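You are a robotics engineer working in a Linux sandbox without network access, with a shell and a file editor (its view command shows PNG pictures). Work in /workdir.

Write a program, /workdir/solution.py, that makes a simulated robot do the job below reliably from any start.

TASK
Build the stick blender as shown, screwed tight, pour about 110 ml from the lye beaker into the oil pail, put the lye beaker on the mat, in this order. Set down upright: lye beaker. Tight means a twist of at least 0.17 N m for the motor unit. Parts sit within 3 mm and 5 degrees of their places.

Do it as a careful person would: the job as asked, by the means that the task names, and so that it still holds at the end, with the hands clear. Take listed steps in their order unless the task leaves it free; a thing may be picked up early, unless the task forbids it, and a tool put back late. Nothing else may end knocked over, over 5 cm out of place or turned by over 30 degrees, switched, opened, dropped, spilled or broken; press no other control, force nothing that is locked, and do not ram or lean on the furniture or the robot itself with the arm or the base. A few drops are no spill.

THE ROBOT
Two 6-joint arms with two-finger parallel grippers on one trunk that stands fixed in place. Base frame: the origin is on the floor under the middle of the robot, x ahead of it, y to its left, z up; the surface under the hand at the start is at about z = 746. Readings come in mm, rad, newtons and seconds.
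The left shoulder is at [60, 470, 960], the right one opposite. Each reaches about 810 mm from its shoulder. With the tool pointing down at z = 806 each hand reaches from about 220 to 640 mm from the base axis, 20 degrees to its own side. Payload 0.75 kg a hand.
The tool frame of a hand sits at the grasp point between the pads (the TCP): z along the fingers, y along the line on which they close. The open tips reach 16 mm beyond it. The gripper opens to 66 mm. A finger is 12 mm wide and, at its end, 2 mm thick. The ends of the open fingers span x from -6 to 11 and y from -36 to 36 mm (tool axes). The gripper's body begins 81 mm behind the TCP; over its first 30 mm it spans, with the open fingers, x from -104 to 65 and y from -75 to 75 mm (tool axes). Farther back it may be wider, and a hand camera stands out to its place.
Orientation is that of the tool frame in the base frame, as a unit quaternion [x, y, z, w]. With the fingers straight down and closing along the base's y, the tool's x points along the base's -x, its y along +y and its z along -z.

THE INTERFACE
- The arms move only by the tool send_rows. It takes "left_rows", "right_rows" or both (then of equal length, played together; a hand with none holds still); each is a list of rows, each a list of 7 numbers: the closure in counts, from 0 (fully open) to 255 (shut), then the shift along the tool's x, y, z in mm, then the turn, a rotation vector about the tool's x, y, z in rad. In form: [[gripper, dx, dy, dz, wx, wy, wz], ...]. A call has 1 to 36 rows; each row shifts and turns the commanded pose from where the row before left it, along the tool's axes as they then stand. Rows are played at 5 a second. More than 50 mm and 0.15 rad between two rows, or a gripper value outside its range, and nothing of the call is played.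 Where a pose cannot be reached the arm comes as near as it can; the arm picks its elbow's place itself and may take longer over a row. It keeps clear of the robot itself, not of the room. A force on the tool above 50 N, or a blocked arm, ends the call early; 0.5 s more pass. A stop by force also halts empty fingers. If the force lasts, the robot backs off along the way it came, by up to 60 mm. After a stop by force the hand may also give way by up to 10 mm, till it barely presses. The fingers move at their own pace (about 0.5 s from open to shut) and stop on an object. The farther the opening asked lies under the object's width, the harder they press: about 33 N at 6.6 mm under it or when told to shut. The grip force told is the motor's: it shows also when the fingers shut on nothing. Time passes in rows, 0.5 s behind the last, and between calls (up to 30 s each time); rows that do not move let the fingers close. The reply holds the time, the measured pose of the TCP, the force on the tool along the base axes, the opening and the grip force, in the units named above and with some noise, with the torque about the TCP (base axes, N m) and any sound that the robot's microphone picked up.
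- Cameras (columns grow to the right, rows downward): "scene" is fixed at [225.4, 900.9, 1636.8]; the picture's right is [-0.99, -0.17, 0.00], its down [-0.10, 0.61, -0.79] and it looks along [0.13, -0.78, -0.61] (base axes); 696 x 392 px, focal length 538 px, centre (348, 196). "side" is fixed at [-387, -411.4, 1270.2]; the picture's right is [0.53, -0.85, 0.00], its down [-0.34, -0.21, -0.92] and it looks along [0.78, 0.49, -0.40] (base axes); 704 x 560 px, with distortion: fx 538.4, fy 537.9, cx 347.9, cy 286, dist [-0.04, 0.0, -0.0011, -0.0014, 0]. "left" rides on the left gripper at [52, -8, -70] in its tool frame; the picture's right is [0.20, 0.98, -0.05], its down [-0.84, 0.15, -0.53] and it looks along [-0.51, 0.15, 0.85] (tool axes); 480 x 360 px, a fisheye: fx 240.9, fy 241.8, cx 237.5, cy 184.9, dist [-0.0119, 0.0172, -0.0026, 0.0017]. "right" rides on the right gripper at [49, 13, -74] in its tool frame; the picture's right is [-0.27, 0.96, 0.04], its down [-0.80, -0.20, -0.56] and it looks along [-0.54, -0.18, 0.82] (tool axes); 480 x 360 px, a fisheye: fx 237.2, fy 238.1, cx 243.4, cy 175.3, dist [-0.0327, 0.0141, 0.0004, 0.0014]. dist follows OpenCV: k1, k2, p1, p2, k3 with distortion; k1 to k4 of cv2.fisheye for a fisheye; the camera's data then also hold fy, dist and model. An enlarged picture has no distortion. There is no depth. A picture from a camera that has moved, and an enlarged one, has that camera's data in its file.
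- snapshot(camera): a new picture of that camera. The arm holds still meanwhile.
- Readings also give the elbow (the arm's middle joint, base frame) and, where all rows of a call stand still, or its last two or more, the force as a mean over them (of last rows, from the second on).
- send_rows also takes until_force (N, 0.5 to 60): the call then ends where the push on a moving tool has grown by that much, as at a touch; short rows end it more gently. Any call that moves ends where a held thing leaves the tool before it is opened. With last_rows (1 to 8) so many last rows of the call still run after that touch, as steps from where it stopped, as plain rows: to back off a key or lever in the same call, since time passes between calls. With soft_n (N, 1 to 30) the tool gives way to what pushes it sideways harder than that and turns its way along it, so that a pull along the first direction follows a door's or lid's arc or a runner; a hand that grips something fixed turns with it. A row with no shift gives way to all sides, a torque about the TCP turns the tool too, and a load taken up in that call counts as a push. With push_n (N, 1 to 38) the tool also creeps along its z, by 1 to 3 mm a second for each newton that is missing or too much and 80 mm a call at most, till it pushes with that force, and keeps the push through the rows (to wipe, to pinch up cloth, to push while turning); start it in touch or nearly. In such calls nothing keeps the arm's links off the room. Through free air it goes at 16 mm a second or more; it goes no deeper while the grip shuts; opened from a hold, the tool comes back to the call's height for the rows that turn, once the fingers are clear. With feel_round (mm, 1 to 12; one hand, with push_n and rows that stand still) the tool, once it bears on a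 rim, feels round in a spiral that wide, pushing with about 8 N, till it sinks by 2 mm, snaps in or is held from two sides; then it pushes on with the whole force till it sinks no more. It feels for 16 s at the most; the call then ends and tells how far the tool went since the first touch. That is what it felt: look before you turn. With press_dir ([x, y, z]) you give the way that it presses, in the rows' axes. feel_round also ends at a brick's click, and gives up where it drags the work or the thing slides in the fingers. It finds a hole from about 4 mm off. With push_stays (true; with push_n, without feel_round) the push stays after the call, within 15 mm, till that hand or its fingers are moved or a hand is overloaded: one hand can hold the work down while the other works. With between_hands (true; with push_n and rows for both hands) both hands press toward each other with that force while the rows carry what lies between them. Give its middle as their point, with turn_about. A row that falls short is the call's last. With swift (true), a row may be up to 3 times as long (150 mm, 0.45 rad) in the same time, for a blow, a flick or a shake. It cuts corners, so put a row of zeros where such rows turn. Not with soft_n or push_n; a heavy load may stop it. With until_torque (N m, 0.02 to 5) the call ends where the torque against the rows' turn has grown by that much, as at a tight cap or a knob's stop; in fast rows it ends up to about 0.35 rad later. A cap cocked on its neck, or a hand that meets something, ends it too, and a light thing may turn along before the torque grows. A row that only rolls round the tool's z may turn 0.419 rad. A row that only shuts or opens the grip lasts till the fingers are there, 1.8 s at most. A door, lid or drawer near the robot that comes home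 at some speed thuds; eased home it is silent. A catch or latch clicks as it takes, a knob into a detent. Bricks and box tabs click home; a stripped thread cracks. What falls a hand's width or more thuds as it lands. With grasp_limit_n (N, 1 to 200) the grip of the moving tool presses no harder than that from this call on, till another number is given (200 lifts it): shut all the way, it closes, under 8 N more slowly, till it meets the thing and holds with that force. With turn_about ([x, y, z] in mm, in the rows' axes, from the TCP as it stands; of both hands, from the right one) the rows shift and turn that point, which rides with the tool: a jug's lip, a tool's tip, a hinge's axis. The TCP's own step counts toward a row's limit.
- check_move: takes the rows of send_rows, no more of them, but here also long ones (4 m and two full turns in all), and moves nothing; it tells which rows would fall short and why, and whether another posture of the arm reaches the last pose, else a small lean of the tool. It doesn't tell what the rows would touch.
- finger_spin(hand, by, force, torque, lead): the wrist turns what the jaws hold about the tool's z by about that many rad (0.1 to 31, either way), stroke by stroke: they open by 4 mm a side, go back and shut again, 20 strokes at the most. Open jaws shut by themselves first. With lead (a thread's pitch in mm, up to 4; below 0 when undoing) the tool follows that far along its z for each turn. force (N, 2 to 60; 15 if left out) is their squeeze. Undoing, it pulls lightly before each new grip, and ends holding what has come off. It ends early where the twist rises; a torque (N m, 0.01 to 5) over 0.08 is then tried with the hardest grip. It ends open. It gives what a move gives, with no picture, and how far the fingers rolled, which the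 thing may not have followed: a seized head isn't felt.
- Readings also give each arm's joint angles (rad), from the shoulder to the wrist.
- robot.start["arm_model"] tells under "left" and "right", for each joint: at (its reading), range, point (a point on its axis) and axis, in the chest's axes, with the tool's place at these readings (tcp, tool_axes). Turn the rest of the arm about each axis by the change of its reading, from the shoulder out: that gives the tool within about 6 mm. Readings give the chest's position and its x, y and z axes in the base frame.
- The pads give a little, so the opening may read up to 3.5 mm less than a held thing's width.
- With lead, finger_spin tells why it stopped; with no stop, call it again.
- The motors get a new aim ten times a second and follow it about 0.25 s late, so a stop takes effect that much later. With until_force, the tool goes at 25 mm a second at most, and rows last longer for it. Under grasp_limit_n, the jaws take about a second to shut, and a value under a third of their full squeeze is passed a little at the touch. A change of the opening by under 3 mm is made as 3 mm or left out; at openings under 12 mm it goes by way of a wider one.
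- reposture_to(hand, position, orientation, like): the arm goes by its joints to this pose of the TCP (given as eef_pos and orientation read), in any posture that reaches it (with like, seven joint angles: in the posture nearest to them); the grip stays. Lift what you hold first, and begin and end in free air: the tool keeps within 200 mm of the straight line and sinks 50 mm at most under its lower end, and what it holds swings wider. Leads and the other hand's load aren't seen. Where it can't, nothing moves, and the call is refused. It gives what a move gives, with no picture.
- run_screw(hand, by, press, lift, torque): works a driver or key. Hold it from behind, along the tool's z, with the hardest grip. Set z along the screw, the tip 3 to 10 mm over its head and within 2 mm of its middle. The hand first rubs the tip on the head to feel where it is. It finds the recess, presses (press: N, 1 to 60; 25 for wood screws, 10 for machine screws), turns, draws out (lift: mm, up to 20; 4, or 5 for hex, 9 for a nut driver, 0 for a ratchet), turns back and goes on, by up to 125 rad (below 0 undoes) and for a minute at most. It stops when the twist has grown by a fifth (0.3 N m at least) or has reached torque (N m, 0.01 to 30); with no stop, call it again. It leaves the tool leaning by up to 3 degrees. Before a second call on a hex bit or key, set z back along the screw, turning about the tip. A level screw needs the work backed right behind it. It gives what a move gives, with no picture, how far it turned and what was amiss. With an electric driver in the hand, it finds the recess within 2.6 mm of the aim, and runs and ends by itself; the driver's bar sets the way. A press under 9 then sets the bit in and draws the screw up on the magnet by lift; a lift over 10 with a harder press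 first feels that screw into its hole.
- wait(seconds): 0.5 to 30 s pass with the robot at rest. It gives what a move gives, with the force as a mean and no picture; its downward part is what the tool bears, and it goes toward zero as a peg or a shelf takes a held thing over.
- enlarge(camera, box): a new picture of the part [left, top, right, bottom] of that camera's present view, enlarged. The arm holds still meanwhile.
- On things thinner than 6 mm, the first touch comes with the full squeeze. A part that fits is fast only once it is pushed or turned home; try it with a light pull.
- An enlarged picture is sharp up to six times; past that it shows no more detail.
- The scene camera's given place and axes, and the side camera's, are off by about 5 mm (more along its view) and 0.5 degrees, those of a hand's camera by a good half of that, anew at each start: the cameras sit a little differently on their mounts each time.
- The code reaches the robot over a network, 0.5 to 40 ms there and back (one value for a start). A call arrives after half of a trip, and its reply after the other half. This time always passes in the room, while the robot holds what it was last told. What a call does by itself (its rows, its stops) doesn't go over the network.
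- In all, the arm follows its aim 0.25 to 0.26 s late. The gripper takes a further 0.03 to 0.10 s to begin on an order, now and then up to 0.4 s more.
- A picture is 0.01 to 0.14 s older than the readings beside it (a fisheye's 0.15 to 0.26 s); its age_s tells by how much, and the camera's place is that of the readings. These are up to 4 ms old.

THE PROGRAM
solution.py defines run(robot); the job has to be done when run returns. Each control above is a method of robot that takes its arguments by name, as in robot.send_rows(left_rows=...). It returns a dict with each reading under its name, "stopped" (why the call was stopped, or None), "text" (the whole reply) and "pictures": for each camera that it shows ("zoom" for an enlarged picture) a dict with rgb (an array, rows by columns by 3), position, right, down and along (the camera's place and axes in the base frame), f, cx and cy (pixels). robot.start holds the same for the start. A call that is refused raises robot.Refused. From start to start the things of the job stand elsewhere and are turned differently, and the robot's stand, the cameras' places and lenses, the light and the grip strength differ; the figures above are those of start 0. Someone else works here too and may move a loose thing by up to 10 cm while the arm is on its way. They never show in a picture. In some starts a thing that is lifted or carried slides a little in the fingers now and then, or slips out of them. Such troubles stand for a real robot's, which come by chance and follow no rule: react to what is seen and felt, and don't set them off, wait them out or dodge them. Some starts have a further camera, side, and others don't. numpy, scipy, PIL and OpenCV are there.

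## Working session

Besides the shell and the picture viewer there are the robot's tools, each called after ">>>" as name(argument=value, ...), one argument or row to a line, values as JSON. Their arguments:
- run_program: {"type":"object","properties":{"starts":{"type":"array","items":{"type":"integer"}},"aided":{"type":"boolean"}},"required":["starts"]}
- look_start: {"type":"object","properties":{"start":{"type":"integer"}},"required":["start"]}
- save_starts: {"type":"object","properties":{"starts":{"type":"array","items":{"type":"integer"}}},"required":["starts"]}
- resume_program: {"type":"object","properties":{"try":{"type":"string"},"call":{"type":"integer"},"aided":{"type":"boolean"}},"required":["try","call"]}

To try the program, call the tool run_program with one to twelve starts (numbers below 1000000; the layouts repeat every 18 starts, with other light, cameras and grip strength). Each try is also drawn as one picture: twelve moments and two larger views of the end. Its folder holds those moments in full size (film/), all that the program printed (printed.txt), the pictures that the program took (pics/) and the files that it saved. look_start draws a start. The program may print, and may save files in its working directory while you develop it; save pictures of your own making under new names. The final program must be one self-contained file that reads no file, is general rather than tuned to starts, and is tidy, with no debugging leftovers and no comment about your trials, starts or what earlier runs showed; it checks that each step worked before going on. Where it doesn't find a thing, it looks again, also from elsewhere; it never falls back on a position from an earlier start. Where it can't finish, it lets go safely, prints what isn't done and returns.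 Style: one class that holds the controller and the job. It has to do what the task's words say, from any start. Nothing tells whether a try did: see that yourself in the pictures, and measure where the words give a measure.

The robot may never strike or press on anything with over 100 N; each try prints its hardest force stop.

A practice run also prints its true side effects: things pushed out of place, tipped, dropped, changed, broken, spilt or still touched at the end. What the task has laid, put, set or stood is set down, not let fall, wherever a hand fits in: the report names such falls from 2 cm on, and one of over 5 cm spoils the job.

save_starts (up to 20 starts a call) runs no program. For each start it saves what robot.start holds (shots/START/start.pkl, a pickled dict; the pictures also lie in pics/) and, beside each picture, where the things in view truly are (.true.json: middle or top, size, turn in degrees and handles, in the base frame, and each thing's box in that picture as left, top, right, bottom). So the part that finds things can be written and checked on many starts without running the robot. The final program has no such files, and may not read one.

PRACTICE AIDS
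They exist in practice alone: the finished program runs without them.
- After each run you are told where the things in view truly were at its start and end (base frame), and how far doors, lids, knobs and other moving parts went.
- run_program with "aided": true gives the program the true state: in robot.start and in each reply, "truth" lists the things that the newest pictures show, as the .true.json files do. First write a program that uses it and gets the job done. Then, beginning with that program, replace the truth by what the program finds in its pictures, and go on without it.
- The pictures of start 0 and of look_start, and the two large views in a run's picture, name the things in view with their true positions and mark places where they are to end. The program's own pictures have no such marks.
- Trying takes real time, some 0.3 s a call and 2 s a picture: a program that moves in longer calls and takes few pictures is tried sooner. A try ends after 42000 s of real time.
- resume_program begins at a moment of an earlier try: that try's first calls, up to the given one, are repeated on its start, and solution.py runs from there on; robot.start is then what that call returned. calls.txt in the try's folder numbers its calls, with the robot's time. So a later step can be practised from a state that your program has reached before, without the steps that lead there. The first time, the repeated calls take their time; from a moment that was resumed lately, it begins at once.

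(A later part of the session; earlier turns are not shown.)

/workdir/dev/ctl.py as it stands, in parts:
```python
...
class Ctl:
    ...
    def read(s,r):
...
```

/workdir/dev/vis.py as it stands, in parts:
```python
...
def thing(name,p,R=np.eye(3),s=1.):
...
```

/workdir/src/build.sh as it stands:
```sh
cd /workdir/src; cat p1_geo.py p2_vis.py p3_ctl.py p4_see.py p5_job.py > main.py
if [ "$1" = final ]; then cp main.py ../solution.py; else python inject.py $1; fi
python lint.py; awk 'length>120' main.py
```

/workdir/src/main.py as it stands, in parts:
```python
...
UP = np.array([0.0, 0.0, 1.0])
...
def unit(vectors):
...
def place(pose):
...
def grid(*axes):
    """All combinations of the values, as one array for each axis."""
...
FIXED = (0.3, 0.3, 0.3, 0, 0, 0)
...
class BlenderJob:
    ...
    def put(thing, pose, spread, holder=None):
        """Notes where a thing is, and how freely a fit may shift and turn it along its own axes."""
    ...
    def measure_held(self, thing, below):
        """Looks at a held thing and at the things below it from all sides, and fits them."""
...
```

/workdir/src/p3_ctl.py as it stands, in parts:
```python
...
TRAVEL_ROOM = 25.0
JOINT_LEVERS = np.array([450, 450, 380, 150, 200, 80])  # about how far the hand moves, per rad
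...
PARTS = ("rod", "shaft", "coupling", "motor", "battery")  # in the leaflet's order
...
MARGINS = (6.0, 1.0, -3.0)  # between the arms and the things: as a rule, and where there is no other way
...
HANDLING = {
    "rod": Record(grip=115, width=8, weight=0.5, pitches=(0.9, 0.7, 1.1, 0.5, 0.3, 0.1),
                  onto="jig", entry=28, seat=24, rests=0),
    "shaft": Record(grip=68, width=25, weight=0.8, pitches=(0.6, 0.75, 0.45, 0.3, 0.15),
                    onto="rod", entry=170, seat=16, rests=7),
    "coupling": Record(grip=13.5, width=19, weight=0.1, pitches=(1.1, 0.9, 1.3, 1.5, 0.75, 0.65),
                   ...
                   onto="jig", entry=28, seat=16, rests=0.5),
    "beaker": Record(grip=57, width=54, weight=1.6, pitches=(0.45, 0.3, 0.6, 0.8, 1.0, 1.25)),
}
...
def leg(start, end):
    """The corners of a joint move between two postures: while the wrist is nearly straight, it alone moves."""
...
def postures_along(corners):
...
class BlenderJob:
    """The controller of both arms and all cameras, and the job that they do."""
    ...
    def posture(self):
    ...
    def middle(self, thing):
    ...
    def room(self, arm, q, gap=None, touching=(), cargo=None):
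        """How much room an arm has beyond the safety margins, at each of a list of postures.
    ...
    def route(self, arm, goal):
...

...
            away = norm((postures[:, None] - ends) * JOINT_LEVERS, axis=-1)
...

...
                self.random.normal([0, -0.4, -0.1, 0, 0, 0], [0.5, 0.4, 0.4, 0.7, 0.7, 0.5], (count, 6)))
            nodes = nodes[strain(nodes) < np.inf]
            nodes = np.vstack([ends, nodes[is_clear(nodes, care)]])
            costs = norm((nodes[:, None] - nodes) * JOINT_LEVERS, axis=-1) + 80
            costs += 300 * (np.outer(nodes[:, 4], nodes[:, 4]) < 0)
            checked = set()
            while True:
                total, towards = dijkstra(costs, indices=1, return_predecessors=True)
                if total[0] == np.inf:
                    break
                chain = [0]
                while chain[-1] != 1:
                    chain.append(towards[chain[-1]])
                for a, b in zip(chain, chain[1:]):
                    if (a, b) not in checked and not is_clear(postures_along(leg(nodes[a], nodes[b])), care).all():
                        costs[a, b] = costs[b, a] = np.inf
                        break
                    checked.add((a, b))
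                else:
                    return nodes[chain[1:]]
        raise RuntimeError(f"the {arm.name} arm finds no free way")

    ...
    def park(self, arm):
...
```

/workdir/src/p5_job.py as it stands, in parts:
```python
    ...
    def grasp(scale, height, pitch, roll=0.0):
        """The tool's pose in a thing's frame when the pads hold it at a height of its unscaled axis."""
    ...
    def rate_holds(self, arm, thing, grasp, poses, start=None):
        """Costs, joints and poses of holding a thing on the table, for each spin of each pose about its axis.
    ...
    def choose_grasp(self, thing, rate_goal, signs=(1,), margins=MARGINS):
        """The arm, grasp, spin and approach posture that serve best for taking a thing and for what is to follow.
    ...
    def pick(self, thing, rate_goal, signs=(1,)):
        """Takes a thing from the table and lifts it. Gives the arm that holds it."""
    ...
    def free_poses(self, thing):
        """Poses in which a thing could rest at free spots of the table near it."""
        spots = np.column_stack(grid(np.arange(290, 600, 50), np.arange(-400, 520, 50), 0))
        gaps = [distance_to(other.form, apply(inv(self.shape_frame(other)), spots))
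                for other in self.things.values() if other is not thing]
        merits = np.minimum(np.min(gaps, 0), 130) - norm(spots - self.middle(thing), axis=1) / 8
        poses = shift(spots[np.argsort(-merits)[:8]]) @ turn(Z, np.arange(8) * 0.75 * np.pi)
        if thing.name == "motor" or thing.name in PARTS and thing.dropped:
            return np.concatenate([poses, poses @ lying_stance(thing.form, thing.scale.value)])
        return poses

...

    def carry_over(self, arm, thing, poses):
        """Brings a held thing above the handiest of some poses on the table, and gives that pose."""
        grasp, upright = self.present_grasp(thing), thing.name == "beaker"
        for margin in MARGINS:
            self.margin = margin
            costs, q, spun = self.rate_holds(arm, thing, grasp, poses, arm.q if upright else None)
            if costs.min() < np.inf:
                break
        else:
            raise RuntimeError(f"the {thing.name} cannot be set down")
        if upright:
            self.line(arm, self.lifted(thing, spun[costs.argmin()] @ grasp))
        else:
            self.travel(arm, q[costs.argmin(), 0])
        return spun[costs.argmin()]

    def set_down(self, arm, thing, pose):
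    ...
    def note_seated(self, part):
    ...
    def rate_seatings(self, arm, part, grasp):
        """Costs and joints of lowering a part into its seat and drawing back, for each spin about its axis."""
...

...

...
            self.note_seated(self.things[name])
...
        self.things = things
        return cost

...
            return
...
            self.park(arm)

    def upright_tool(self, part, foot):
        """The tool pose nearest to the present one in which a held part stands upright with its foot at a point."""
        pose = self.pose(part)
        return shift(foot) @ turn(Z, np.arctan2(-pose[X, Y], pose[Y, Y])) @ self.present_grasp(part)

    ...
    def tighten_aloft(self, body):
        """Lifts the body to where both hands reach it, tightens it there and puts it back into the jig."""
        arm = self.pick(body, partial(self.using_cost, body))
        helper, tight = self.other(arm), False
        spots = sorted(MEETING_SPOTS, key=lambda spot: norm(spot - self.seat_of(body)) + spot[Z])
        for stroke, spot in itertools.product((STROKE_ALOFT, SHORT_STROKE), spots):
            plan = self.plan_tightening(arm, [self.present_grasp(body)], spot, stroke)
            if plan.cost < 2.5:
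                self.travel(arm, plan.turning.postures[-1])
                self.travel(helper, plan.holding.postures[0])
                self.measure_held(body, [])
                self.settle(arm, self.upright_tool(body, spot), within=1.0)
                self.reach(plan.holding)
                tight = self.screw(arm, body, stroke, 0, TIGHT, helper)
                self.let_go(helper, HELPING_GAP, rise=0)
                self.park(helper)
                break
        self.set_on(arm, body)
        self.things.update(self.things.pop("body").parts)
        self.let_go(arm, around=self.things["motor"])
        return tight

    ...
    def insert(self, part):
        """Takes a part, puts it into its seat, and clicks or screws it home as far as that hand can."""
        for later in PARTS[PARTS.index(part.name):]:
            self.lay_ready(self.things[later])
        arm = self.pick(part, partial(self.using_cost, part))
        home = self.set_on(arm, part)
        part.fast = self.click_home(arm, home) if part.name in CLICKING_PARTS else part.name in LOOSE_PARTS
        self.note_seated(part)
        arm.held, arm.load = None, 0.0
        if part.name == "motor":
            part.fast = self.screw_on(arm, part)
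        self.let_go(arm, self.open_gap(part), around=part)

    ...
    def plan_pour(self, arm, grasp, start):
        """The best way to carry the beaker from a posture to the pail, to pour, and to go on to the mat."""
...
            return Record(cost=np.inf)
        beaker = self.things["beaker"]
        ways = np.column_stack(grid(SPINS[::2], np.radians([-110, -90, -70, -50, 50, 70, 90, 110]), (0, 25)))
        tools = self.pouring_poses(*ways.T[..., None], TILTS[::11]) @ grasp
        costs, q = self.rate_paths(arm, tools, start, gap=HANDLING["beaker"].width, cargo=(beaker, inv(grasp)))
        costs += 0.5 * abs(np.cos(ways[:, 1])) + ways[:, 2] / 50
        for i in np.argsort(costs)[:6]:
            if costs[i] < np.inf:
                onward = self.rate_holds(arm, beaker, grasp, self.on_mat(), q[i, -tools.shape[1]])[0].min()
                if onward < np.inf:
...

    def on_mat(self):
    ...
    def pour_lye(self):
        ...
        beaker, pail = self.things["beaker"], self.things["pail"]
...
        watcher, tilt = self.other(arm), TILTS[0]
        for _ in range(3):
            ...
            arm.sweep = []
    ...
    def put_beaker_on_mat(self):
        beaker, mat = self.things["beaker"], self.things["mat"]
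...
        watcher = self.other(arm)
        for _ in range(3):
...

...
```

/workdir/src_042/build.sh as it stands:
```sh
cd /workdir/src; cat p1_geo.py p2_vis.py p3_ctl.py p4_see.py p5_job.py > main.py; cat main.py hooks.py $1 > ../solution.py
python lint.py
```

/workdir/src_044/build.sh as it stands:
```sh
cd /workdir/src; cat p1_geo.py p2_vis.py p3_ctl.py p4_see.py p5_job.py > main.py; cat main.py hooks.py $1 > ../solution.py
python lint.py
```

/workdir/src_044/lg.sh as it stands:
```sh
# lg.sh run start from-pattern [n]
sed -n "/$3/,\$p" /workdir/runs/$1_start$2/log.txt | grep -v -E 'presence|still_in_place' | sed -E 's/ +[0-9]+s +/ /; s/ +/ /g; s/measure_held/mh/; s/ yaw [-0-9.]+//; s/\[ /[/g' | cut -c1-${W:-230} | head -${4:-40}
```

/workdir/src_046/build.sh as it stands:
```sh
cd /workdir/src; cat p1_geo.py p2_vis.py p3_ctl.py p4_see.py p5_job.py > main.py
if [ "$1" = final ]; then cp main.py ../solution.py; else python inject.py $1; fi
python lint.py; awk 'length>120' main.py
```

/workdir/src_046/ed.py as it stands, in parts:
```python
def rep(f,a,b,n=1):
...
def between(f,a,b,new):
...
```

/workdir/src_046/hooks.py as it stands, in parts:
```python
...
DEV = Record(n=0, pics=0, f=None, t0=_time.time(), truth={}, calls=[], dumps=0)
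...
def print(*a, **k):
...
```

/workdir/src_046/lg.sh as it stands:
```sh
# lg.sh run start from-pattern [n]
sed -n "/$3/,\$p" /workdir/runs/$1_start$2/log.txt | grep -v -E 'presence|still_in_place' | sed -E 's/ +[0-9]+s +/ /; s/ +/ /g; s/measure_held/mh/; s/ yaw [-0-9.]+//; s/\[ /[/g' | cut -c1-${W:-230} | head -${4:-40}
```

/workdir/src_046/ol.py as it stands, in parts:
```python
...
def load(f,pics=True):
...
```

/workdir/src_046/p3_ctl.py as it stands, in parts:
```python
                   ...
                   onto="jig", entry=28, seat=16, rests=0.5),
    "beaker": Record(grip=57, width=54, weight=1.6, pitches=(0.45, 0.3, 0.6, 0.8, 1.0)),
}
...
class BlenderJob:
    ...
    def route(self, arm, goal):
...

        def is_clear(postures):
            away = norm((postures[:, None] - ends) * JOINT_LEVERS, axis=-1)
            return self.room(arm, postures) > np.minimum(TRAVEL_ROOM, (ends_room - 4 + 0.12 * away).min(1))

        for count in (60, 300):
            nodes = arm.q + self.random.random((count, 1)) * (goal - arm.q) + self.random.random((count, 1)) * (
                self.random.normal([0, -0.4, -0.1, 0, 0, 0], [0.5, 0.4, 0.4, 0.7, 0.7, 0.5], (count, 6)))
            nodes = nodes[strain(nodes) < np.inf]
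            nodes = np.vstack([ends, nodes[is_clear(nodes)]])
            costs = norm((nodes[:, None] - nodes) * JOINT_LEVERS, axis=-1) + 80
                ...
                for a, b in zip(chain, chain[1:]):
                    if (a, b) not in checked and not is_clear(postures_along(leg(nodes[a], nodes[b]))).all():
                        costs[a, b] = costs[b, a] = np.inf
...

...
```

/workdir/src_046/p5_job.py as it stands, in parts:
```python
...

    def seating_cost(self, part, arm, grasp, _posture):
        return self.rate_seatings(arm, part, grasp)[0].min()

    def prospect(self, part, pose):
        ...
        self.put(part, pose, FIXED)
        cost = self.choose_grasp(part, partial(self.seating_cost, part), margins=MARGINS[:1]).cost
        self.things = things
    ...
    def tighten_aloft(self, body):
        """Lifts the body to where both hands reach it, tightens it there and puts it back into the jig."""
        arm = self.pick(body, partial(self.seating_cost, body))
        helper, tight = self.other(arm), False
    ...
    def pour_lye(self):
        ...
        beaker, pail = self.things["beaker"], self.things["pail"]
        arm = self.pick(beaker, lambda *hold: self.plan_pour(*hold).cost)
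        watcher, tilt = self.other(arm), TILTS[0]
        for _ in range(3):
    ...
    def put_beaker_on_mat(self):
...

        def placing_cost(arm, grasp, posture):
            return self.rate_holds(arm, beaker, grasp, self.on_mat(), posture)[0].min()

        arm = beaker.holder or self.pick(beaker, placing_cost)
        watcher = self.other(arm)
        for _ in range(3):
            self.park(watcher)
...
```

```bash
cd /workdir/src && cp -r /workdir/src /workdir/src_046 && python - <<'E'
from ed import *
rep('p3_ctl.py','''        def is_clear(postures):
            away = norm((postures[:, None] - ends) * JOINT_LEVERS, axis=-1)
            return self.room(arm, postures) > np.minimum(TRAVEL_ROOM, (ends_room - 4 + 0.12 * away).min(1))

        for count in (60, 300):
            nodes = arm.q + self.random.random((count, 1)) * (goal - arm.q) + self.random.random((count, 1)) * (
''','''        def is_clear(postures, care):
            away = norm((postures[:, None] - ends) * JOINT_LEVERS, axis=-1)
            wanted = np.minimum(TRAVEL_ROOM, (ends_room - 4 + 0.12 * away).min(1))
            return self.room(arm, postures) > np.minimum(wanted, care * wanted)

        for count, care in ((60, 1), (300, 1), (400, 0.5)):
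            nodes = arm.q + self.random.beta(0.5, 0.5, (count, 1)) * (goal - arm.q) + self.random.random((count, 1)) * (
''')
rep('p3_ctl.py','nodes[is_clear(nodes)]','nodes[is_clear(nodes, care)]')
rep('p3_ctl.py','is_clear(postures_along(leg(nodes[a], nodes[b]))).all()','is_clear(postures_along(leg(nodes[a], nodes[b])), care).all()')
rep('p3_ctl.py','pitches=(0.45, 0.3, 0.6, 0.8, 1.0)),','pitches=(0.45, 0.3, 0.6, 0.8, 1.0, 1.25)),')
between('p5_job.py','    def seating_cost(self','    def upright_tool(','''    def using_cost(self, thing, arm, grasp, posture):
        """What it costs to seat a part, or to pour from the beaker, once it is lifted to a posture."""
        if thing.name == "beaker":
            return self.plan_pour(arm, grasp, posture).cost
        return self.rate_seatings(arm, thing, grasp)[0].min()

    def prospect(self, thing, pose):
        """What it will cost to take a thing from a pose and use it, once the parts before it are in the jig."""
        things, self.things = self.things, {name: Record(**vars(other)) for name, other in self.things.items()}
        for name in itertools.takewhile(lambda name: name != thing.name, PARTS):
            self.note_seated(self.things[name])
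        double = self.things[thing.name]
        self.put(double, pose, FIXED)
        cost = self.choose_grasp(double, partial(self.using_cost, double), margins=MARGINS[:1]).cost
        self.things = things
        return cost

    def lay_ready(self, thing):
        """Moves a thing to a free spot if it could not be used from where it is."""
        if self.prospect(thing, self.pose(thing)) < np.inf:
            return
        poses = np.array([pose for pose in self.free_poses(thing) if self.prospect(thing, pose) < 3])
        placing_cost = partial(self.placing_cost, thing, poses)
        if len(poses) and self.choose_grasp(thing, placing_cost, (1, -1)).cost < np.inf:
            arm = self.pick(thing, placing_cost, (1, -1))
            pose = self.carry_over(arm, thing, poses)
            self.measure_held(thing, [])
            self.set_down(arm, thing, pose)
            self.park(arm)

''')
rep('p5_job.py','''    def carry_over(self, arm, thing, poses):''','''    def placing_cost(self, thing, poses, arm, grasp, posture):
        """What it costs to set a thing down in the handiest of some poses, once it is lifted to a posture."""
        return self.rate_holds(arm, thing, grasp, poses, posture if thing.name == "beaker" else None)[0].min()

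    def carry_over(self, arm, thing, poses):''')
rep('p5_job.py','partial(self.seating_cost, body)','partial(self.using_cost, body)')
rep('p5_job.py','partial(self.seating_cost, part)','partial(self.using_cost, part)')
rep('p5_job.py','''        arm = self.pick(beaker, lambda *hold: self.plan_pour(*hold).cost)
''','''        self.lay_ready(beaker)
        arm = self.pick(beaker, partial(self.using_cost, beaker))
''')
rep('p5_job.py','''
        def placing_cost(arm, grasp, posture):
            return self.rate_holds(arm, beaker, grasp, self.on_mat(), posture)[0].min()

        arm = beaker.holder or self.pick(beaker, placing_cost)
''','''        arm = beaker.holder or self.pick(beaker, partial(self.placing_cost, beaker, self.on_mat()))
''')
rep('p5_job.py','''        beaker = self.things["beaker"]
        ways = np.column_stack(''','''        if grasp[Z, Z] < -0.92:  # fingers that come so steeply from above would be in the lye's way
            return Record(cost=np.inf)
        beaker = self.things["beaker"]
        ways = np.column_stack(''')
E
cat p1_geo.py p2_vis.py p3_ctl.py p4_see.py p5_job.py > main.py; python lint.py; awk 'length>120' main.py; python sim.py 42 55 50 56 122 165 203 370 | cut -c1-250
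```

```text
42 ok 53s moved:beaker
55 ok 60s aloft3 moved:beaker
50 ok 18s aloft5
56 ok 15s 
122 ok 13s aloft5
165 ok 15s aloft5
203 ok 11s aloft5
370 ok 19s aloft5
```

```bash
cd /workdir/src && cat > x6.py <<'E'
BlenderJob.mount = lambda s, n: None
_pr, _lr = BlenderJob.prospect, BlenderJob.lay_ready
_all = HANDLING['beaker'].pitches
def _pr2(self, t, pose):
    HANDLING['beaker'].pitches = _all
    c = np.inf if norm(place(pose) - place(self.pose(t))) < 60 else _pr(self, t, pose)
    HANDLING['beaker'].pitches = _all[-1:]
    return c
def _lr2(self, t):
    try:
        if not hasattr(DEV, 'once'): DEV.once = 1; _lr(self, t)
    finally: HANDLING['beaker'].pitches = _all
BlenderJob.prospect, BlenderJob.lay_ready = _pr2, _lr2
E
sh build.sh x6.py; (nice -n 19 python sim.py 440:840 > ../dev/sim2.txt 2>&1 &)
```

```text
(no output)
```

>>> run_program(
  starts=[110,123,125],
  aided=true,
)

```text
start 110: the program ran to its end; ended at 238 s after 171 calls; force stops 0; side effects: none; picture: runs/047_start110/film.png
truly, at the start (base frame, mm): beater rod middle [248.0, 30.0, 809.0], turned 85.0 degrees; blender shaft middle [503.0, 218.0, 806.0], turned -123.0 degrees; drive coupling middle [537.0, -5.0, 747.0], turned 113.0 degrees; motor unit middle [309.0, 206.0, 764.0], turned 104.0 degrees; battery pack middle [432.0, 126.0, 761.0], turned -83.0 degrees; lye beaker middle [227.0, -91.0, 784.0], turned 21.0 degrees; oil pail middle [417.0, -188.0, 785.0], turned -153.0 degrees; mat top [445.0, -343.0, 740.0], turned -85.0 degrees
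truly, at the end (base frame, mm): beater rod middle [248.0, 30.0, 809.0], turned 85.0 degrees; blender shaft middle [503.0, 218.0, 806.0], turned -123.0 degrees; drive coupling middle [537.0, -5.0, 747.0], turned 113.0 degrees; motor unit middle [309.0, 206.0, 764.0], turned 104.0 degrees; battery pack middle [432.0, 126.0, 761.0], turned -83.0 degrees; lye beaker middle [447.0, -344.0, 787.0], turned -59.0 degrees; oil pail middle [417.0, -188.0, 785.0], turned -153.0 degrees; mat top [445.0, -343.0, 740.0], turned -85.0 degrees

start 123: the program ran to its end; ended at 303 s after 209 calls; force stops 0; side effects: none; picture: runs/047_start123/film.png
truly, at the start (base frame, mm): beater rod middle [546.0, -11.0, 830.0], turned 59.0 degrees; blender shaft middle [323.0, 207.0, 827.0], turned 141.0 degrees; drive coupling middle [416.0, 262.0, 762.0], turned -117.0 degrees; motor unit middle [266.0, 44.0, 780.0], turned -90.0 degrees; battery pack middle [481.0, 192.0, 777.0], turned 88.0 degrees; lye beaker middle [242.0, -172.0, 799.0], turned 98.0 degrees; oil pail middle [384.0, -118.0, 799.0], turned -86.0 degrees; mat top [404.0, -324.0, 754.0], turned -100.0 degrees
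truly, at the end (base frame, mm): beater rod middle [546.0, -11.0, 830.0], turned 59.0 degrees; blender shaft middle [323.0, 207.0, 827.0], turned 141.0 degrees; drive coupling middle [416.0, 262.0, 762.0], turned -117.0 degrees; motor unit middle [266.0, 44.0, 780.0], turned -90.0 degrees; battery pack middle [481.0, 192.0, 777.0], turned 88.0 degrees; lye beaker middle [406.0, -323.0, 802.0], turned 49.0 degrees; oil pail middle [384.0, -118.0, 799.0], turned -86.0 degrees; mat top [404.0, -324.0, 754.0], turned -100.0 degrees

start 125: the program ran to its end; ended at 303 s after 218 calls; force stops 0; side effects: none; picture: runs/047_start125/film.png
truly, at the start (base frame, mm): beater rod middle [314.0, 108.0, 810.0], turned -114.0 degrees; blender shaft middle [530.0, 315.0, 807.0], turned -161.0 degrees; drive coupling middle [260.0, 354.0, 746.0], turned 100.0 degrees; motor unit middle [408.0, 239.0, 763.0], turned -91.0 degrees; battery pack middle [336.0, 297.0, 760.0], turned -84.0 degrees; lye beaker middle [273.0, -288.0, 783.0], turned 44.0 degrees; oil pail middle [378.0, -95.0, 783.0], turned -172.0 degrees; mat top [423.0, -290.0, 738.0], turned -94.0 degrees
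truly, at the end (base frame, mm): beater rod middle [314.0, 108.0, 810.0], turned -114.0 degrees; blender shaft middle [530.0, 315.0, 807.0], turned -161.0 degrees; drive coupling middle [260.0, 354.0, 746.0], turned 100.0 degrees; motor unit middle [408.0, 239.0, 763.0], turned -91.0 degrees; battery pack middle [336.0, 297.0, 760.0], turned -84.0 degrees; lye beaker middle [423.0, -292.0, 786.0], turned -65.0 degrees; oil pail middle [378.0, -95.0, 783.0], turned -172.0 degrees; mat top [423.0, -290.0, 738.0], turned -94.0 degrees
```

```bash
cd /workdir/src && sh build.sh final; for s in 110 123 125; do echo == $s; W=150 sh lg.sh 047 $s 'pour_lye' 30 | grep -v -E 'level_in|====|end cpu'| head -11; done; wc -l ../dev/sim2.txt
```

```text
== 110
89 choose_grasp beaker margin 6.0 right cost 2.04 pitch 1.00 q [0.82 0.45 1.71 0.67 1.25 -2.17]
108 close_on True gap 54.5 
109 plan_pour 1.34 [2.09 -0.87 25. ] 
120 mh n=4 pad [1.4 1.9 51.5] beaker [454.4 -250.6 196.2] tilt 1.5 | true-est [-0.2 1.1 -1.2] tilt 1 031 
134 pour tilt 84.7 (84.6) poured 111.2 fill 119.8 pics 81 true tilt 85 [{'n': 134}, {'n': 134}]
136 PRINT the pail has taken about 111 ml of the beaker's 120 ml
138 carry_over beaker [445. -346. 3.] 035
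149 mh n=4 pad [2.5 1.1 52.9] beaker [444.2 -346.1 166.9] tilt 0.4 | true-est [0. -0.5 -0.9] tilt 0 038 
158 lower 1.1 
171 PRINT all done
== 123
86 choose_grasp beaker margin 6.0 right cost 0.66 pitch 1.25 q [1.22 0.1 2.12 -0.4 0.92 1.65]
86 choose_grasp beaker margin 6.0 right cost 0.66 pitch 1.25 q [1.22 0.1 2.12 -0.4 0.92 1.65]
105 close_on True gap 54.3 
107 carry_over beaker [590. -400. 0.] 030
111 mh n=3 pad [1.9 0. 53.9] beaker [589.2 -397.4 170.5] tilt 1.0 | true-est [0.8 0.8 -1.5] tilt 1 031 
122 lower 2.0 
128 choose_grasp beaker margin 6.0 right cost 1.53 pitch 0.45 q [0.48 0.51 1.96 1.43 -0.86 -0.74]
147 close_on True gap 54.3 
148 plan_pour 1.27 [4.89 1.22 25. ] 
158 mh n=4 pad [0.8 0.1 57.7] beaker [374.1 -51.1 188.9] tilt 0.9 | true-est [-0.4 -0.6 0.1] tilt 1 040 
171 pour tilt 84.8 (84.6) poured 113.9 fill 119.6 pics 85 true tilt 85 [{'n': 171}, {'n': 171}]
== 125
88 choose_grasp beaker margin 6.0 right cost 0.40 pitch 1.25 q [0.46 0.13 2.15 0.35 1.12 -2.41]
88 choose_grasp beaker margin 6.0 right cost 0.40 pitch 1.25 q [0.46 0.13 2.15 0.35 1.12 -2.41]
111 close_on True gap 54.8 
114 carry_over beaker [590. -400. 0.] 028
118 mh n=3 pad [-2.1 0.9 55.8] beaker [592.2 -404.4 166.4] tilt 0.4 | true-est [0.8 1.9 -0.4] tilt 0 029 
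128 lower 0.1 
134 choose_grasp beaker margin 6.0 right cost 1.48 pitch 0.45 q [-0.23 0.53 2.01 -1.19 -0.8 0.69]
153 close_on True gap 53.3 
154 plan_pour 1.24 [3.14 -1.22 25. ] 
165 mh n=4 pad [2.7 0.2 55.1] beaker [450.7 -96.6 189.8] tilt 0.7 | true-est [-0.4 -0.6 0.2] tilt 1 037 
178 pour tilt 84.2 (84.2) poured 115.3 fill 121.1 pics 88 true tilt 84 [{'n': 178}, {'n': 178}]
204 ../dev/sim2.txt
```

```bash
cd /workdir/src && pkill -f 'sim.py 440:840'; wc -l ../dev/sim2.txt; grep -E 'FAIL|\[' ../dev/sim2.txt | cut -c1-200; python - <<'E'
from ed import *
rep('p5_job.py','''        """Poses in which a thing could rest at free spots of the table near it."""
        spots = np.column_stack(grid(np.arange(290, 600, 50), np.arange(-400, 520, 50), 0))
''','''        """Poses in which a thing could rest at free spots near it. The table runs along the jig and the mat."""
        jig, mat = (self.middle(self.things[name]) * [1, 1, 0] for name in ("jig", "mat"))
        axes = unit(np.array([mat - jig, np.cross(UP, mat - jig)]))
        spots = jig + np.column_stack(grid(np.arange(-450, 401, 50), np.arange(-160, 141, 50))) @ axes
        spots = spots[(spots[:, X] > 285) & (spots[:, X] < 595)]
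''')
E
cat p1_geo.py p2_vis.py p3_ctl.py p4_see.py p5_job.py > main.py; python lint.py; awk 'length>120' main.py
timeout 560 python sim.py $(cat ../dev/sim[012].txt | grep -E 'moved:(co|ba|mo|be|ro|sh)|beaker cannot' | cut -d' ' -f1) | cut -c1-200 | sed -E 's/ [0-9]+s / /' | tr '\n' ';'
```

```text
206 ../dev/sim2.txt
449 FAIL 282s [the beaker cannot be taken @pick]
528 FAIL 13s [the coupling cannot be taken @insert>pick]
577 FAIL 13s [the coupling cannot be taken @insert>pick]
16 ok moved:motor;42 FAIL [the beaker cannot be taken @pick];57 ok moved:coupling;126 ok moved:coupling;55 FAIL aloft3 [the beaker cannot be taken @pick];132 ok m-3:coupling moved:coupling;168 ok moved:battery;232 ok m-3:coupling moved:coupling;278 ok moved:coupling;283 ok moved:coupling;525 FAIL [the beaker cannot be taken @pick];449 FAIL [the beaker cannot be taken @pick];593 ok moved:coupling;626 ok moved:battery aloft5;645 ok m-3:beaker;
```

```bash
cd /workdir/src && python - <<'E'
from ed import *
rep('p5_job.py','''        """Poses in which a thing could rest at free spots near it. The table runs along the jig and the mat."""
''','''        """Poses in which a thing could rest at handy free spots. The table runs along the jig and the mat."""
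''')
rep('p5_job.py','''        merits = np.minimum(np.min(gaps, 0), 130) - norm(spots - self.middle(thing), axis=1) / 8
''','''        near = mat if thing.name == "beaker" else self.middle(thing)
        merits = np.minimum(np.min(gaps, 0), 130) - norm(spots - near, axis=1) / 8
''')
E
cat p1_geo.py p2_vis.py p3_ctl.py p4_see.py p5_job.py > main.py; python lint.py
timeout 560 python sim.py 42 55 525 449 | cut -c1-200; python - <<'E'
from sim import *
for s in (42,55,525,449):
    j=load('/workdir/dev/sim_%d.pkl'%s,False)[0]; t=j.things['beaker']; print(s,*(j.middle(j.things[n])[:2].round() for n in ('beaker','pail','jig','mat')),place(j.free_poses(t))[:,:2].astype(int).tolist())
E
```

```text
42 ok 39s moved:beaker
55 ok 51s aloft3 moved:beaker
525 ok 47s moved:beaker
449 ok 45s moved:beaker
42 [278.  14.] [ 310. -123.] [448.  61.] [ 503. -285.] [[345, -309], [560, -72], [353, -359], [568, -122], [510, -80], [518, -130], [469, -138], [406, 256]]
55 [237.  71.] [370.  54.] [499. 231.] [ 470. -117.] [[310, -103], [305, -153], [572, 24], [522, 28], [506, 431], [556, 426], [406, 439], [456, 435]]
525 [ 232. -147.] [ 369. -123.] [399.  41.] [ 344. -305.] [[420, 239], [470, 231], [371, 247], [497, -228], [322, 255], [473, -376], [481, -326], [428, 289]]
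449 [229. -68.] [ 358. -125.] [415.  42.] [ 352. -302.] [[507, -228], [480, -376], [294, 268], [489, -327], [516, -179], [540, 222], [450, 290], [499, 281]]
```

```bash
cd /workdir/src && sh build.sh final && cmp main.py ../solution.py && md5sum ../solution.py && cp -r /workdir/src /workdir/src_048
```

```text
7d488692c672133d062234b322c889f4  ../solution.py
```

>>> run_program(
  starts=[9000,9001,9002,9003,9004,9005,9006,9007,9008,9009,9010,9011],
)

```text
start 9000: the program ran to its end; ended at 910 s after 718 calls; force stops 0; side effects: none; picture: runs/048_start9000/film.png
truly, at the start (base frame, mm): beater rod middle [422.0, 267.0, 821.0], turned -65.0 degrees; blender shaft middle [326.0, 3.0, 818.0], turned 133.0 degrees; drive coupling middle [305.0, -68.0, 756.0], turned -77.0 degrees; motor unit middle [559.0, 163.0, 774.0], turned -73.0 degrees; battery pack middle [612.0, 252.0, 771.0], turned -20.0 degrees; lye beaker middle [306.0, -178.0, 793.0], turned 25.0 degrees; oil pail middle [491.0, -131.0, 794.0], turned -164.0 degrees; mat top [438.0, -331.0, 749.0], turned -104.0 degrees
truly, at the end (base frame, mm): beater rod middle [500.0, 14.0, 846.0], turned -116.0 degrees; blender shaft middle [500.0, 14.0, 835.0], turned 74.0 degrees; drive coupling middle [500.0, 14.0, 922.0], turned -97.0 degrees; motor unit middle [500.0, 14.0, 959.0], turned 22.0 degrees; battery pack middle [500.0, 14.0, 1038.0], turned -33.0 degrees; lye beaker middle [438.0, -330.0, 796.0], turned 6.0 degrees; oil pail middle [491.0, -131.0, 794.0], turned -164.0 degrees; mat top [438.0, -331.0, 749.0], turned -104.0 degrees
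the motor takes a twist of about 0.23 N m
the motor takes a twist of about 0.93 N m
looking for the battery
looking for the battery
the pail has taken about 119 ml of the beaker's 119 ml
all done

start 9001: the program ran to its end; ended at 923 s after 725 calls; force stops 0; side effects: none; picture: runs/048_start9001/film.png
truly, at the start (base frame, mm): beater rod middle [362.0, 162.0, 802.0], turned -54.0 degrees; blender shaft middle [550.0, 206.0, 799.0], turned 136.0 degrees; drive coupling middle [339.0, 218.0, 744.0], turned -132.0 degrees; motor unit middle [289.0, 417.0, 760.0], turned -110.0 degrees; battery pack middle [354.0, -11.0, 757.0], turned 135.0 degrees; lye beaker middle [409.0, -336.0, 782.0], turned 10.0 degrees; oil pail middle [388.0, -202.0, 782.0], turned 98.0 degrees; mat top [522.0, -365.0, 738.0], turned -84.0 degrees
truly, at the end (base frame, mm): beater rod middle [467.0, -19.0, 824.0], turned 175.0 degrees; blender shaft middle [467.0, -19.0, 814.0], turned -40.0 degrees; drive coupling middle [467.0, -19.0, 893.0], turned 87.0 degrees; motor unit middle [467.0, -19.0, 926.0], turned 7.0 degrees; battery pack middle [467.0, -19.0, 997.0], turned -156.0 degrees; lye beaker middle [521.0, -364.0, 785.0], turned -61.0 degrees; oil pail middle [388.0, -202.0, 782.0], turned 98.0 degrees; mat top [522.0, -365.0, 738.0], turned -84.0 degrees
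the motor takes a twist of about 0.22 N m
the motor takes a twist of about 0.56 N m
the pail has taken about 116 ml of the beaker's 119 ml
all done

start 9002: the program ran to its end; ended at 917 s after 727 calls; force stops 0; side effects: none; picture: runs/048_start9002/film.png
truly, at the start (base frame, mm): beater rod middle [248.0, 30.0, 809.0], turned 85.0 degrees; blender shaft middle [503.0, 218.0, 806.0], turned -123.0 degrees; drive coupling middle [537.0, -5.0, 747.0], turned 113.0 degrees; motor unit middle [309.0, 206.0, 764.0], turned 104.0 degrees; battery pack middle [432.0, 126.0, 761.0], turned -83.0 degrees; lye beaker middle [227.0, -91.0, 784.0], turned 21.0 degrees; oil pail middle [417.0, -188.0, 785.0], turned -153.0 degrees; mat top [445.0, -343.0, 740.0], turned -85.0 degrees
truly, at the end (base frame, mm): beater rod middle [396.0, 4.0, 833.0], turned -162.0 degrees; blender shaft middle [396.0, 4.0, 822.0], turned -144.0 degrees; drive coupling middle [396.0, 4.0, 906.0], turned 35.0 degrees; motor unit middle [396.0, 4.0, 942.0], turned 127.0 degrees; battery pack middle [396.0, 4.0, 1018.0], turned -112.0 degrees; lye beaker middle [446.0, -345.0, 787.0], turned -65.0 degrees; oil pail middle [417.0, -188.0, 785.0], turned -153.0 degrees; mat top [445.0, -343.0, 740.0], turned -85.0 degrees
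the motor takes a twist of about 0.38 N m
the motor takes a twist of about 0.49 N m
the pail has taken about 110 ml of the beaker's 121 ml
all done

start 9003: the program ran to its end; ended at 944 s after 718 calls; force stops 0; side effects: none; picture: runs/048_start9003/film.png
truly, at the start (base frame, mm): beater rod middle [270.0, 382.0, 822.0], turned 62.0 degrees; blender shaft middle [263.0, 10.0, 819.0], turned -174.0 degrees; drive coupling middle [424.0, 392.0, 759.0], turned 95.0 degrees; motor unit middle [454.0, 273.0, 776.0], turned -17.0 degrees; battery pack middle [300.0, 90.0, 773.0], turned -52.0 degrees; lye beaker middle [345.0, -174.0, 797.0], turned 52.0 degrees; oil pail middle [483.0, -119.0, 797.0], turned 90.0 degrees; mat top [520.0, -259.0, 752.0], turned -80.0 degrees
truly, at the end (base frame, mm): beater rod middle [441.0, 83.0, 846.0], turned -117.0 degrees; blender shaft middle [441.0, 82.0, 835.0], turned -11.0 degrees; drive coupling middle [441.0, 83.0, 920.0], turned -96.0 degrees; motor unit middle [441.0, 82.0, 956.0], turned 71.0 degrees; battery pack middle [441.0, 82.0, 1033.0], turned -82.0 degrees; lye beaker middle [523.0, -259.0, 800.0], turned 43.0 degrees; oil pail middle [483.0, -119.0, 797.0], turned 90.0 degrees; mat top [520.0, -259.0, 752.0], turned -80.0 degrees
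looking for the coupling
the motor takes a twist of about 0.24 N m
the motor takes a twist of about 0.82 N m
the pail has taken about 108 ml of the beaker's 119 ml
all done

start 9004: the program ran to its end; ended at 853 s after 668 calls; force stops 0; side effects: none; picture: runs/048_start9004/film.png
truly, at the start (base frame, mm): beater rod middle [354.0, 220.0, 811.0], turned -168.0 degrees; blender shaft middle [359.0, 115.0, 808.0], turned 111.0 degrees; drive coupling middle [566.0, -102.0, 748.0], turned 51.0 degrees; motor unit middle [545.0, 411.0, 765.0], turned -49.0 degrees; battery pack middle [472.0, 138.0, 762.0], turned 9.0 degrees; lye beaker middle [487.0, -225.0, 785.0], turned -83.0 degrees; oil pail middle [317.0, -84.0, 785.0], turned -139.0 degrees; mat top [427.0, -355.0, 740.0], turned -98.0 degrees
truly, at the end (base frame, mm): beater rod middle [458.0, -6.0, 835.0], turned -178.0 degrees; blender shaft middle [458.0, -6.0, 824.0], turned 38.0 degrees; drive coupling middle [459.0, -6.0, 910.0], turned 102.0 degrees; motor unit middle [458.0, -6.0, 946.0], turned 119.0 degrees; battery pack middle [458.0, -6.0, 1024.0], turned 79.0 degrees; lye beaker middle [430.0, -355.0, 788.0], turned -93.0 degrees; oil pail middle [317.0, -84.0, 785.0], turned -139.0 degrees; mat top [427.0, -355.0, 740.0], turned -98.0 degrees
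the motor takes a twist of about 0.21 N m
the motor takes a twist of about 0.67 N m
the pail has taken about 115 ml of the beaker's 119 ml
all done

start 9005: the program ran to its end; ended at 910 s after 694 calls; force stops 0; side effects: none; picture: runs/048_start9005/film.png
truly, at the start (base frame, mm): beater rod middle [547.0, 163.0, 819.0], turned 12.0 degrees; blender shaft middle [377.0, 418.0, 816.0], turned 173.0 degrees; drive coupling middle [287.0, 57.0, 753.0], turned -41.0 degrees; motor unit middle [352.0, 179.0, 771.0], turned 25.0 degrees; battery pack middle [435.0, 297.0, 768.0], turned 42.0 degrees; lye beaker middle [378.0, -345.0, 790.0], turned 168.0 degrees; oil pail middle [521.0, -45.0, 790.0], turned -96.0 degrees; mat top [541.0, -260.0, 746.0], turned -76.0 degrees
truly, at the end (base frame, mm): beater rod middle [439.0, 75.0, 844.0], turned 119.0 degrees; blender shaft middle [439.0, 75.0, 833.0], turned 176.0 degrees; drive coupling middle [438.0, 75.0, 921.0], turned -1.0 degrees; motor unit middle [439.0, 75.0, 959.0], turned -133.0 degrees; battery pack middle [439.0, 75.0, 1039.0], turned 62.0 degrees; lye beaker middle [543.0, -259.0, 793.0], turned -172.0 degrees; oil pail middle [521.0, -45.0, 790.0], turned -96.0 degrees; mat top [541.0, -260.0, 746.0], turned -76.0 degrees
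looking for the motor
the motor takes a twist of about 0.32 N m
the motor takes a twist of about 0.49 N m
the pail has taken about 117 ml of the beaker's 121 ml
all done

start 9006: the program ran to its end; ended at 988 s after 787 calls; force stops 0; side effects: none; picture: runs/048_start9006/film.png
truly, at the start (base frame, mm): beater rod middle [221.0, 93.0, 812.0], turned -22.0 degrees; blender shaft middle [301.0, 182.0, 808.0], turned 154.0 degrees; drive coupling middle [522.0, -27.0, 746.0], turned 136.0 degrees; motor unit middle [382.0, 320.0, 764.0], turned -142.0 degrees; battery pack middle [254.0, 327.0, 761.0], turned -139.0 degrees; lye beaker middle [521.0, -154.0, 783.0], turned -22.0 degrees; oil pail middle [347.0, -193.0, 783.0], turned 109.0 degrees; mat top [459.0, -362.0, 739.0], turned -87.0 degrees
truly, at the end (base frame, mm): beater rod middle [421.0, -14.0, 837.0], turned -94.0 degrees; blender shaft middle [421.0, -14.0, 825.0], turned 106.0 degrees; drive coupling middle [421.0, -14.0, 913.0], turned -148.0 degrees; motor unit middle [421.0, -14.0, 951.0], turned 9.0 degrees; battery pack middle [421.0, -14.0, 1030.0], turned -89.0 degrees; lye beaker middle [458.0, -360.0, 786.0], turned -22.0 degrees; oil pail middle [347.0, -193.0, 783.0], turned 109.0 degrees; mat top [459.0, -362.0, 739.0], turned -87.0 degrees
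the motor takes a twist of about 0.23 N m
the motor takes a twist of about 0.54 N m
the pail has taken about 118 ml of the beaker's 120 ml
all done

start 9007: the program ran to its end; ended at 879 s after 688 calls; force stops 0; side effects: none; picture: runs/048_start9007/film.png
truly, at the start (base frame, mm): beater rod middle [285.0, 263.0, 807.0], turned 43.0 degrees; blender shaft middle [498.0, 362.0, 804.0], turned 1.0 degrees; drive coupling middle [389.0, 90.0, 747.0], turned 75.0 degrees; motor unit middle [474.0, 96.0, 763.0], turned -47.0 degrees; battery pack middle [406.0, 253.0, 760.0], turned 118.0 degrees; lye beaker middle [343.0, -202.0, 785.0], turned 110.0 degrees; oil pail middle [275.0, -1.0, 785.0], turned -21.0 degrees; mat top [433.0, -373.0, 740.0], turned -92.0 degrees
truly, at the end (base frame, mm): beater rod middle [425.0, -22.0, 830.0], turned 75.0 degrees; blender shaft middle [425.0, -22.0, 820.0], turned -92.0 degrees; drive coupling middle [425.0, -22.0, 902.0], turned 149.0 degrees; motor unit middle [425.0, -22.0, 936.0], turned 106.0 degrees; battery pack middle [425.0, -22.0, 1010.0], turned 129.0 degrees; lye beaker middle [434.0, -372.0, 788.0], turned 69.0 degrees; oil pail middle [275.0, -1.0, 785.0], turned -21.0 degrees; mat top [433.0, -373.0, 740.0], turned -92.0 degrees
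the motor takes a twist of about 0.25 N m
the motor takes a twist of about 0.56 N m
the pail has taken about 118 ml of the beaker's 120 ml
all done

start 9008: the program ran to its end; ended at 1026 s after 789 calls; force stops 0; side effects: none; picture: runs/048_start9008/film.png
truly, at the start (base frame, mm): beater rod middle [270.0, 173.0, 824.0], turned 81.0 degrees; blender shaft middle [222.0, 299.0, 821.0], turned 151.0 degrees; drive coupling middle [345.0, 517.0, 758.0], turned 26.0 degrees; motor unit middle [321.0, 320.0, 776.0], turned 86.0 degrees; battery pack middle [478.0, 336.0, 773.0], turned -147.0 degrees; lye beaker middle [373.0, -148.0, 795.0], turned -110.0 degrees; oil pail middle [453.0, 34.0, 795.0], turned 20.0 degrees; mat top [521.0, -146.0, 750.0], turned -79.0 degrees
truly, at the end (base frame, mm): beater rod middle [434.0, 194.0, 850.0], turned -149.0 degrees; blender shaft middle [435.0, 193.0, 838.0], turned 66.0 degrees; drive coupling middle [434.0, 194.0, 928.0], turned 56.0 degrees; motor unit middle [435.0, 193.0, 966.0], turned -66.0 degrees; battery pack middle [435.0, 193.0, 1047.0], turned -139.0 degrees; lye beaker middle [525.0, -145.0, 798.0], turned -141.0 degrees; oil pail middle [453.0, 34.0, 795.0], turned 20.0 degrees; mat top [521.0, -146.0, 750.0], turned -79.0 degrees
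looking for the motor
the motor takes a twist of about 0.29 N m
the motor takes a twist of about 0.50 N m
the pail has taken about 115 ml of the beaker's 121 ml
all done

start 9009: the program ran to its end; ended at 939 s after 745 calls; force stops 0; side effects: none; picture: runs/048_start9009/film.png
truly, at the start (base frame, mm): beater rod middle [340.0, 188.0, 810.0], turned -169.0 degrees; blender shaft middle [628.0, 298.0, 808.0], turned 31.0 degrees; drive coupling middle [519.0, 48.0, 751.0], turned 96.0 degrees; motor unit middle [403.0, 74.0, 767.0], turned -172.0 degrees; battery pack middle [349.0, -34.0, 764.0], turned 53.0 degrees; lye beaker middle [371.0, -383.0, 789.0], turned 128.0 degrees; oil pail middle [385.0, -212.0, 790.0], turned 67.0 degrees; mat top [477.0, -415.0, 745.0], turned -94.0 degrees
truly, at the end (base frame, mm): beater rod middle [479.0, -64.0, 833.0], turned 82.0 degrees; blender shaft middle [479.0, -64.0, 823.0], turned -59.0 degrees; drive coupling middle [479.0, -64.0, 902.0], turned 137.0 degrees; motor unit middle [479.0, -64.0, 936.0], turned 72.0 degrees; battery pack middle [479.0, -64.0, 1008.0], turned 113.0 degrees; lye beaker middle [476.0, -415.0, 792.0], turned 138.0 degrees; oil pail middle [385.0, -212.0, 790.0], turned 67.0 degrees; mat top [477.0, -415.0, 745.0], turned -94.0 degrees
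looking for the motor
the motor takes a twist of about 0.33 N m
the motor takes a twist of about 0.88 N m
the pail has taken about 117 ml of the beaker's 120 ml
all done

start 9010: the program ran to its end; ended at 980 s after 780 calls; force stops 0; side effects: none; picture: runs/048_start9010/film.png
truly, at the start (base frame, mm): beater rod middle [535.0, 19.0, 818.0], turned 11.0 degrees; blender shaft middle [347.0, 346.0, 815.0], turned -179.0 degrees; drive coupling middle [296.0, 68.0, 758.0], turned 47.0 degrees; motor unit middle [445.0, 463.0, 774.0], turned -63.0 degrees; battery pack middle [434.0, 187.0, 771.0], turned -54.0 degrees; lye beaker middle [298.0, -99.0, 796.0], turned 30.0 degrees; oil pail middle [478.0, -100.0, 796.0], turned -125.0 degrees; mat top [430.0, -313.0, 752.0], turned -94.0 degrees
truly, at the end (base frame, mm): beater rod middle [436.0, 38.0, 840.0], turned -28.0 degrees; blender shaft middle [436.0, 38.0, 830.0], turned -87.0 degrees; drive coupling middle [436.0, 38.0, 910.0], turned 137.0 degrees; motor unit middle [436.0, 38.0, 944.0], turned -63.0 degrees; battery pack middle [436.0, 38.0, 1016.0], turned -97.0 degrees; lye beaker middle [431.0, -313.0, 799.0], turned 29.0 degrees; oil pail middle [478.0, -100.0, 796.0], turned -125.0 degrees; mat top [430.0, -313.0, 752.0], turned -94.0 degrees
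the motor takes a twist of about 0.26 N m
the motor takes a twist of about 0.42 N m
looking for the battery
the pail has taken about 117 ml of the beaker's 120 ml
all done

start 9011: the program ran to its end; ended at 906 s after 715 calls; force stops 0; side effects: none; picture: runs/048_start9011/film.png
truly, at the start (base frame, mm): beater rod middle [504.0, 419.0, 816.0], turned 82.0 degrees; blender shaft middle [491.0, 278.0, 813.0], turned -104.0 degrees; drive coupling middle [295.0, 259.0, 754.0], turned 180.0 degrees; motor unit middle [400.0, 219.0, 771.0], turned 98.0 degrees; battery pack middle [642.0, 479.0, 768.0], turned 176.0 degrees; lye beaker middle [372.0, -131.0, 791.0], turned -179.0 degrees; oil pail middle [598.0, -34.0, 791.0], turned -172.0 degrees; mat top [567.0, -206.0, 747.0], turned -83.0 degrees
truly, at the end (base frame, mm): beater rod middle [507.0, 139.0, 840.0], turned 164.0 degrees; blender shaft middle [507.0, 139.0, 829.0], turned 179.0 degrees; drive coupling middle [507.0, 139.0, 914.0], turned 91.0 degrees; motor unit middle [507.0, 139.0, 950.0], turned 110.0 degrees; battery pack middle [507.0, 139.0, 1026.0], turned 127.0 degrees; lye beaker middle [568.0, -207.0, 794.0], turned 135.0 degrees; oil pail middle [598.0, -34.0, 791.0], turned -172.0 degrees; mat top [567.0, -206.0, 747.0], turned -83.0 degrees
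the motor takes a twist of about 0.21 N m
the motor takes a twist of about 0.89 N m
the pail has taken about 119 ml of the beaker's 121 ml
all done
```

```bash
cd /workdir && md5sum solution.py src/main.py && wc -l solution.py && python -c "import ast;ast.parse(open('solution.py').read());print('ok')" && grep -n -i -E "truth|open\(|pickle|imwrite|\.save|debug|TODO|start [0-9]" solution.py | head -20; ls; ls -d */ | tail -30
```

```text
7d488692c672133d062234b322c889f4  solution.py
7d488692c672133d062234b322c889f4  src/main.py
1995 solution.py
ok
dev
pics
runs
shots
solution.py
src
src_027
src_031
src_033
src_040
src_042
src_044
src_046
src_048
start0
dev/
pics/
runs/
shots/
src/
src_027/
src_031/
src_033/
src_040/
src_042/
src_044/
src_046/
src_048/
start0/
```

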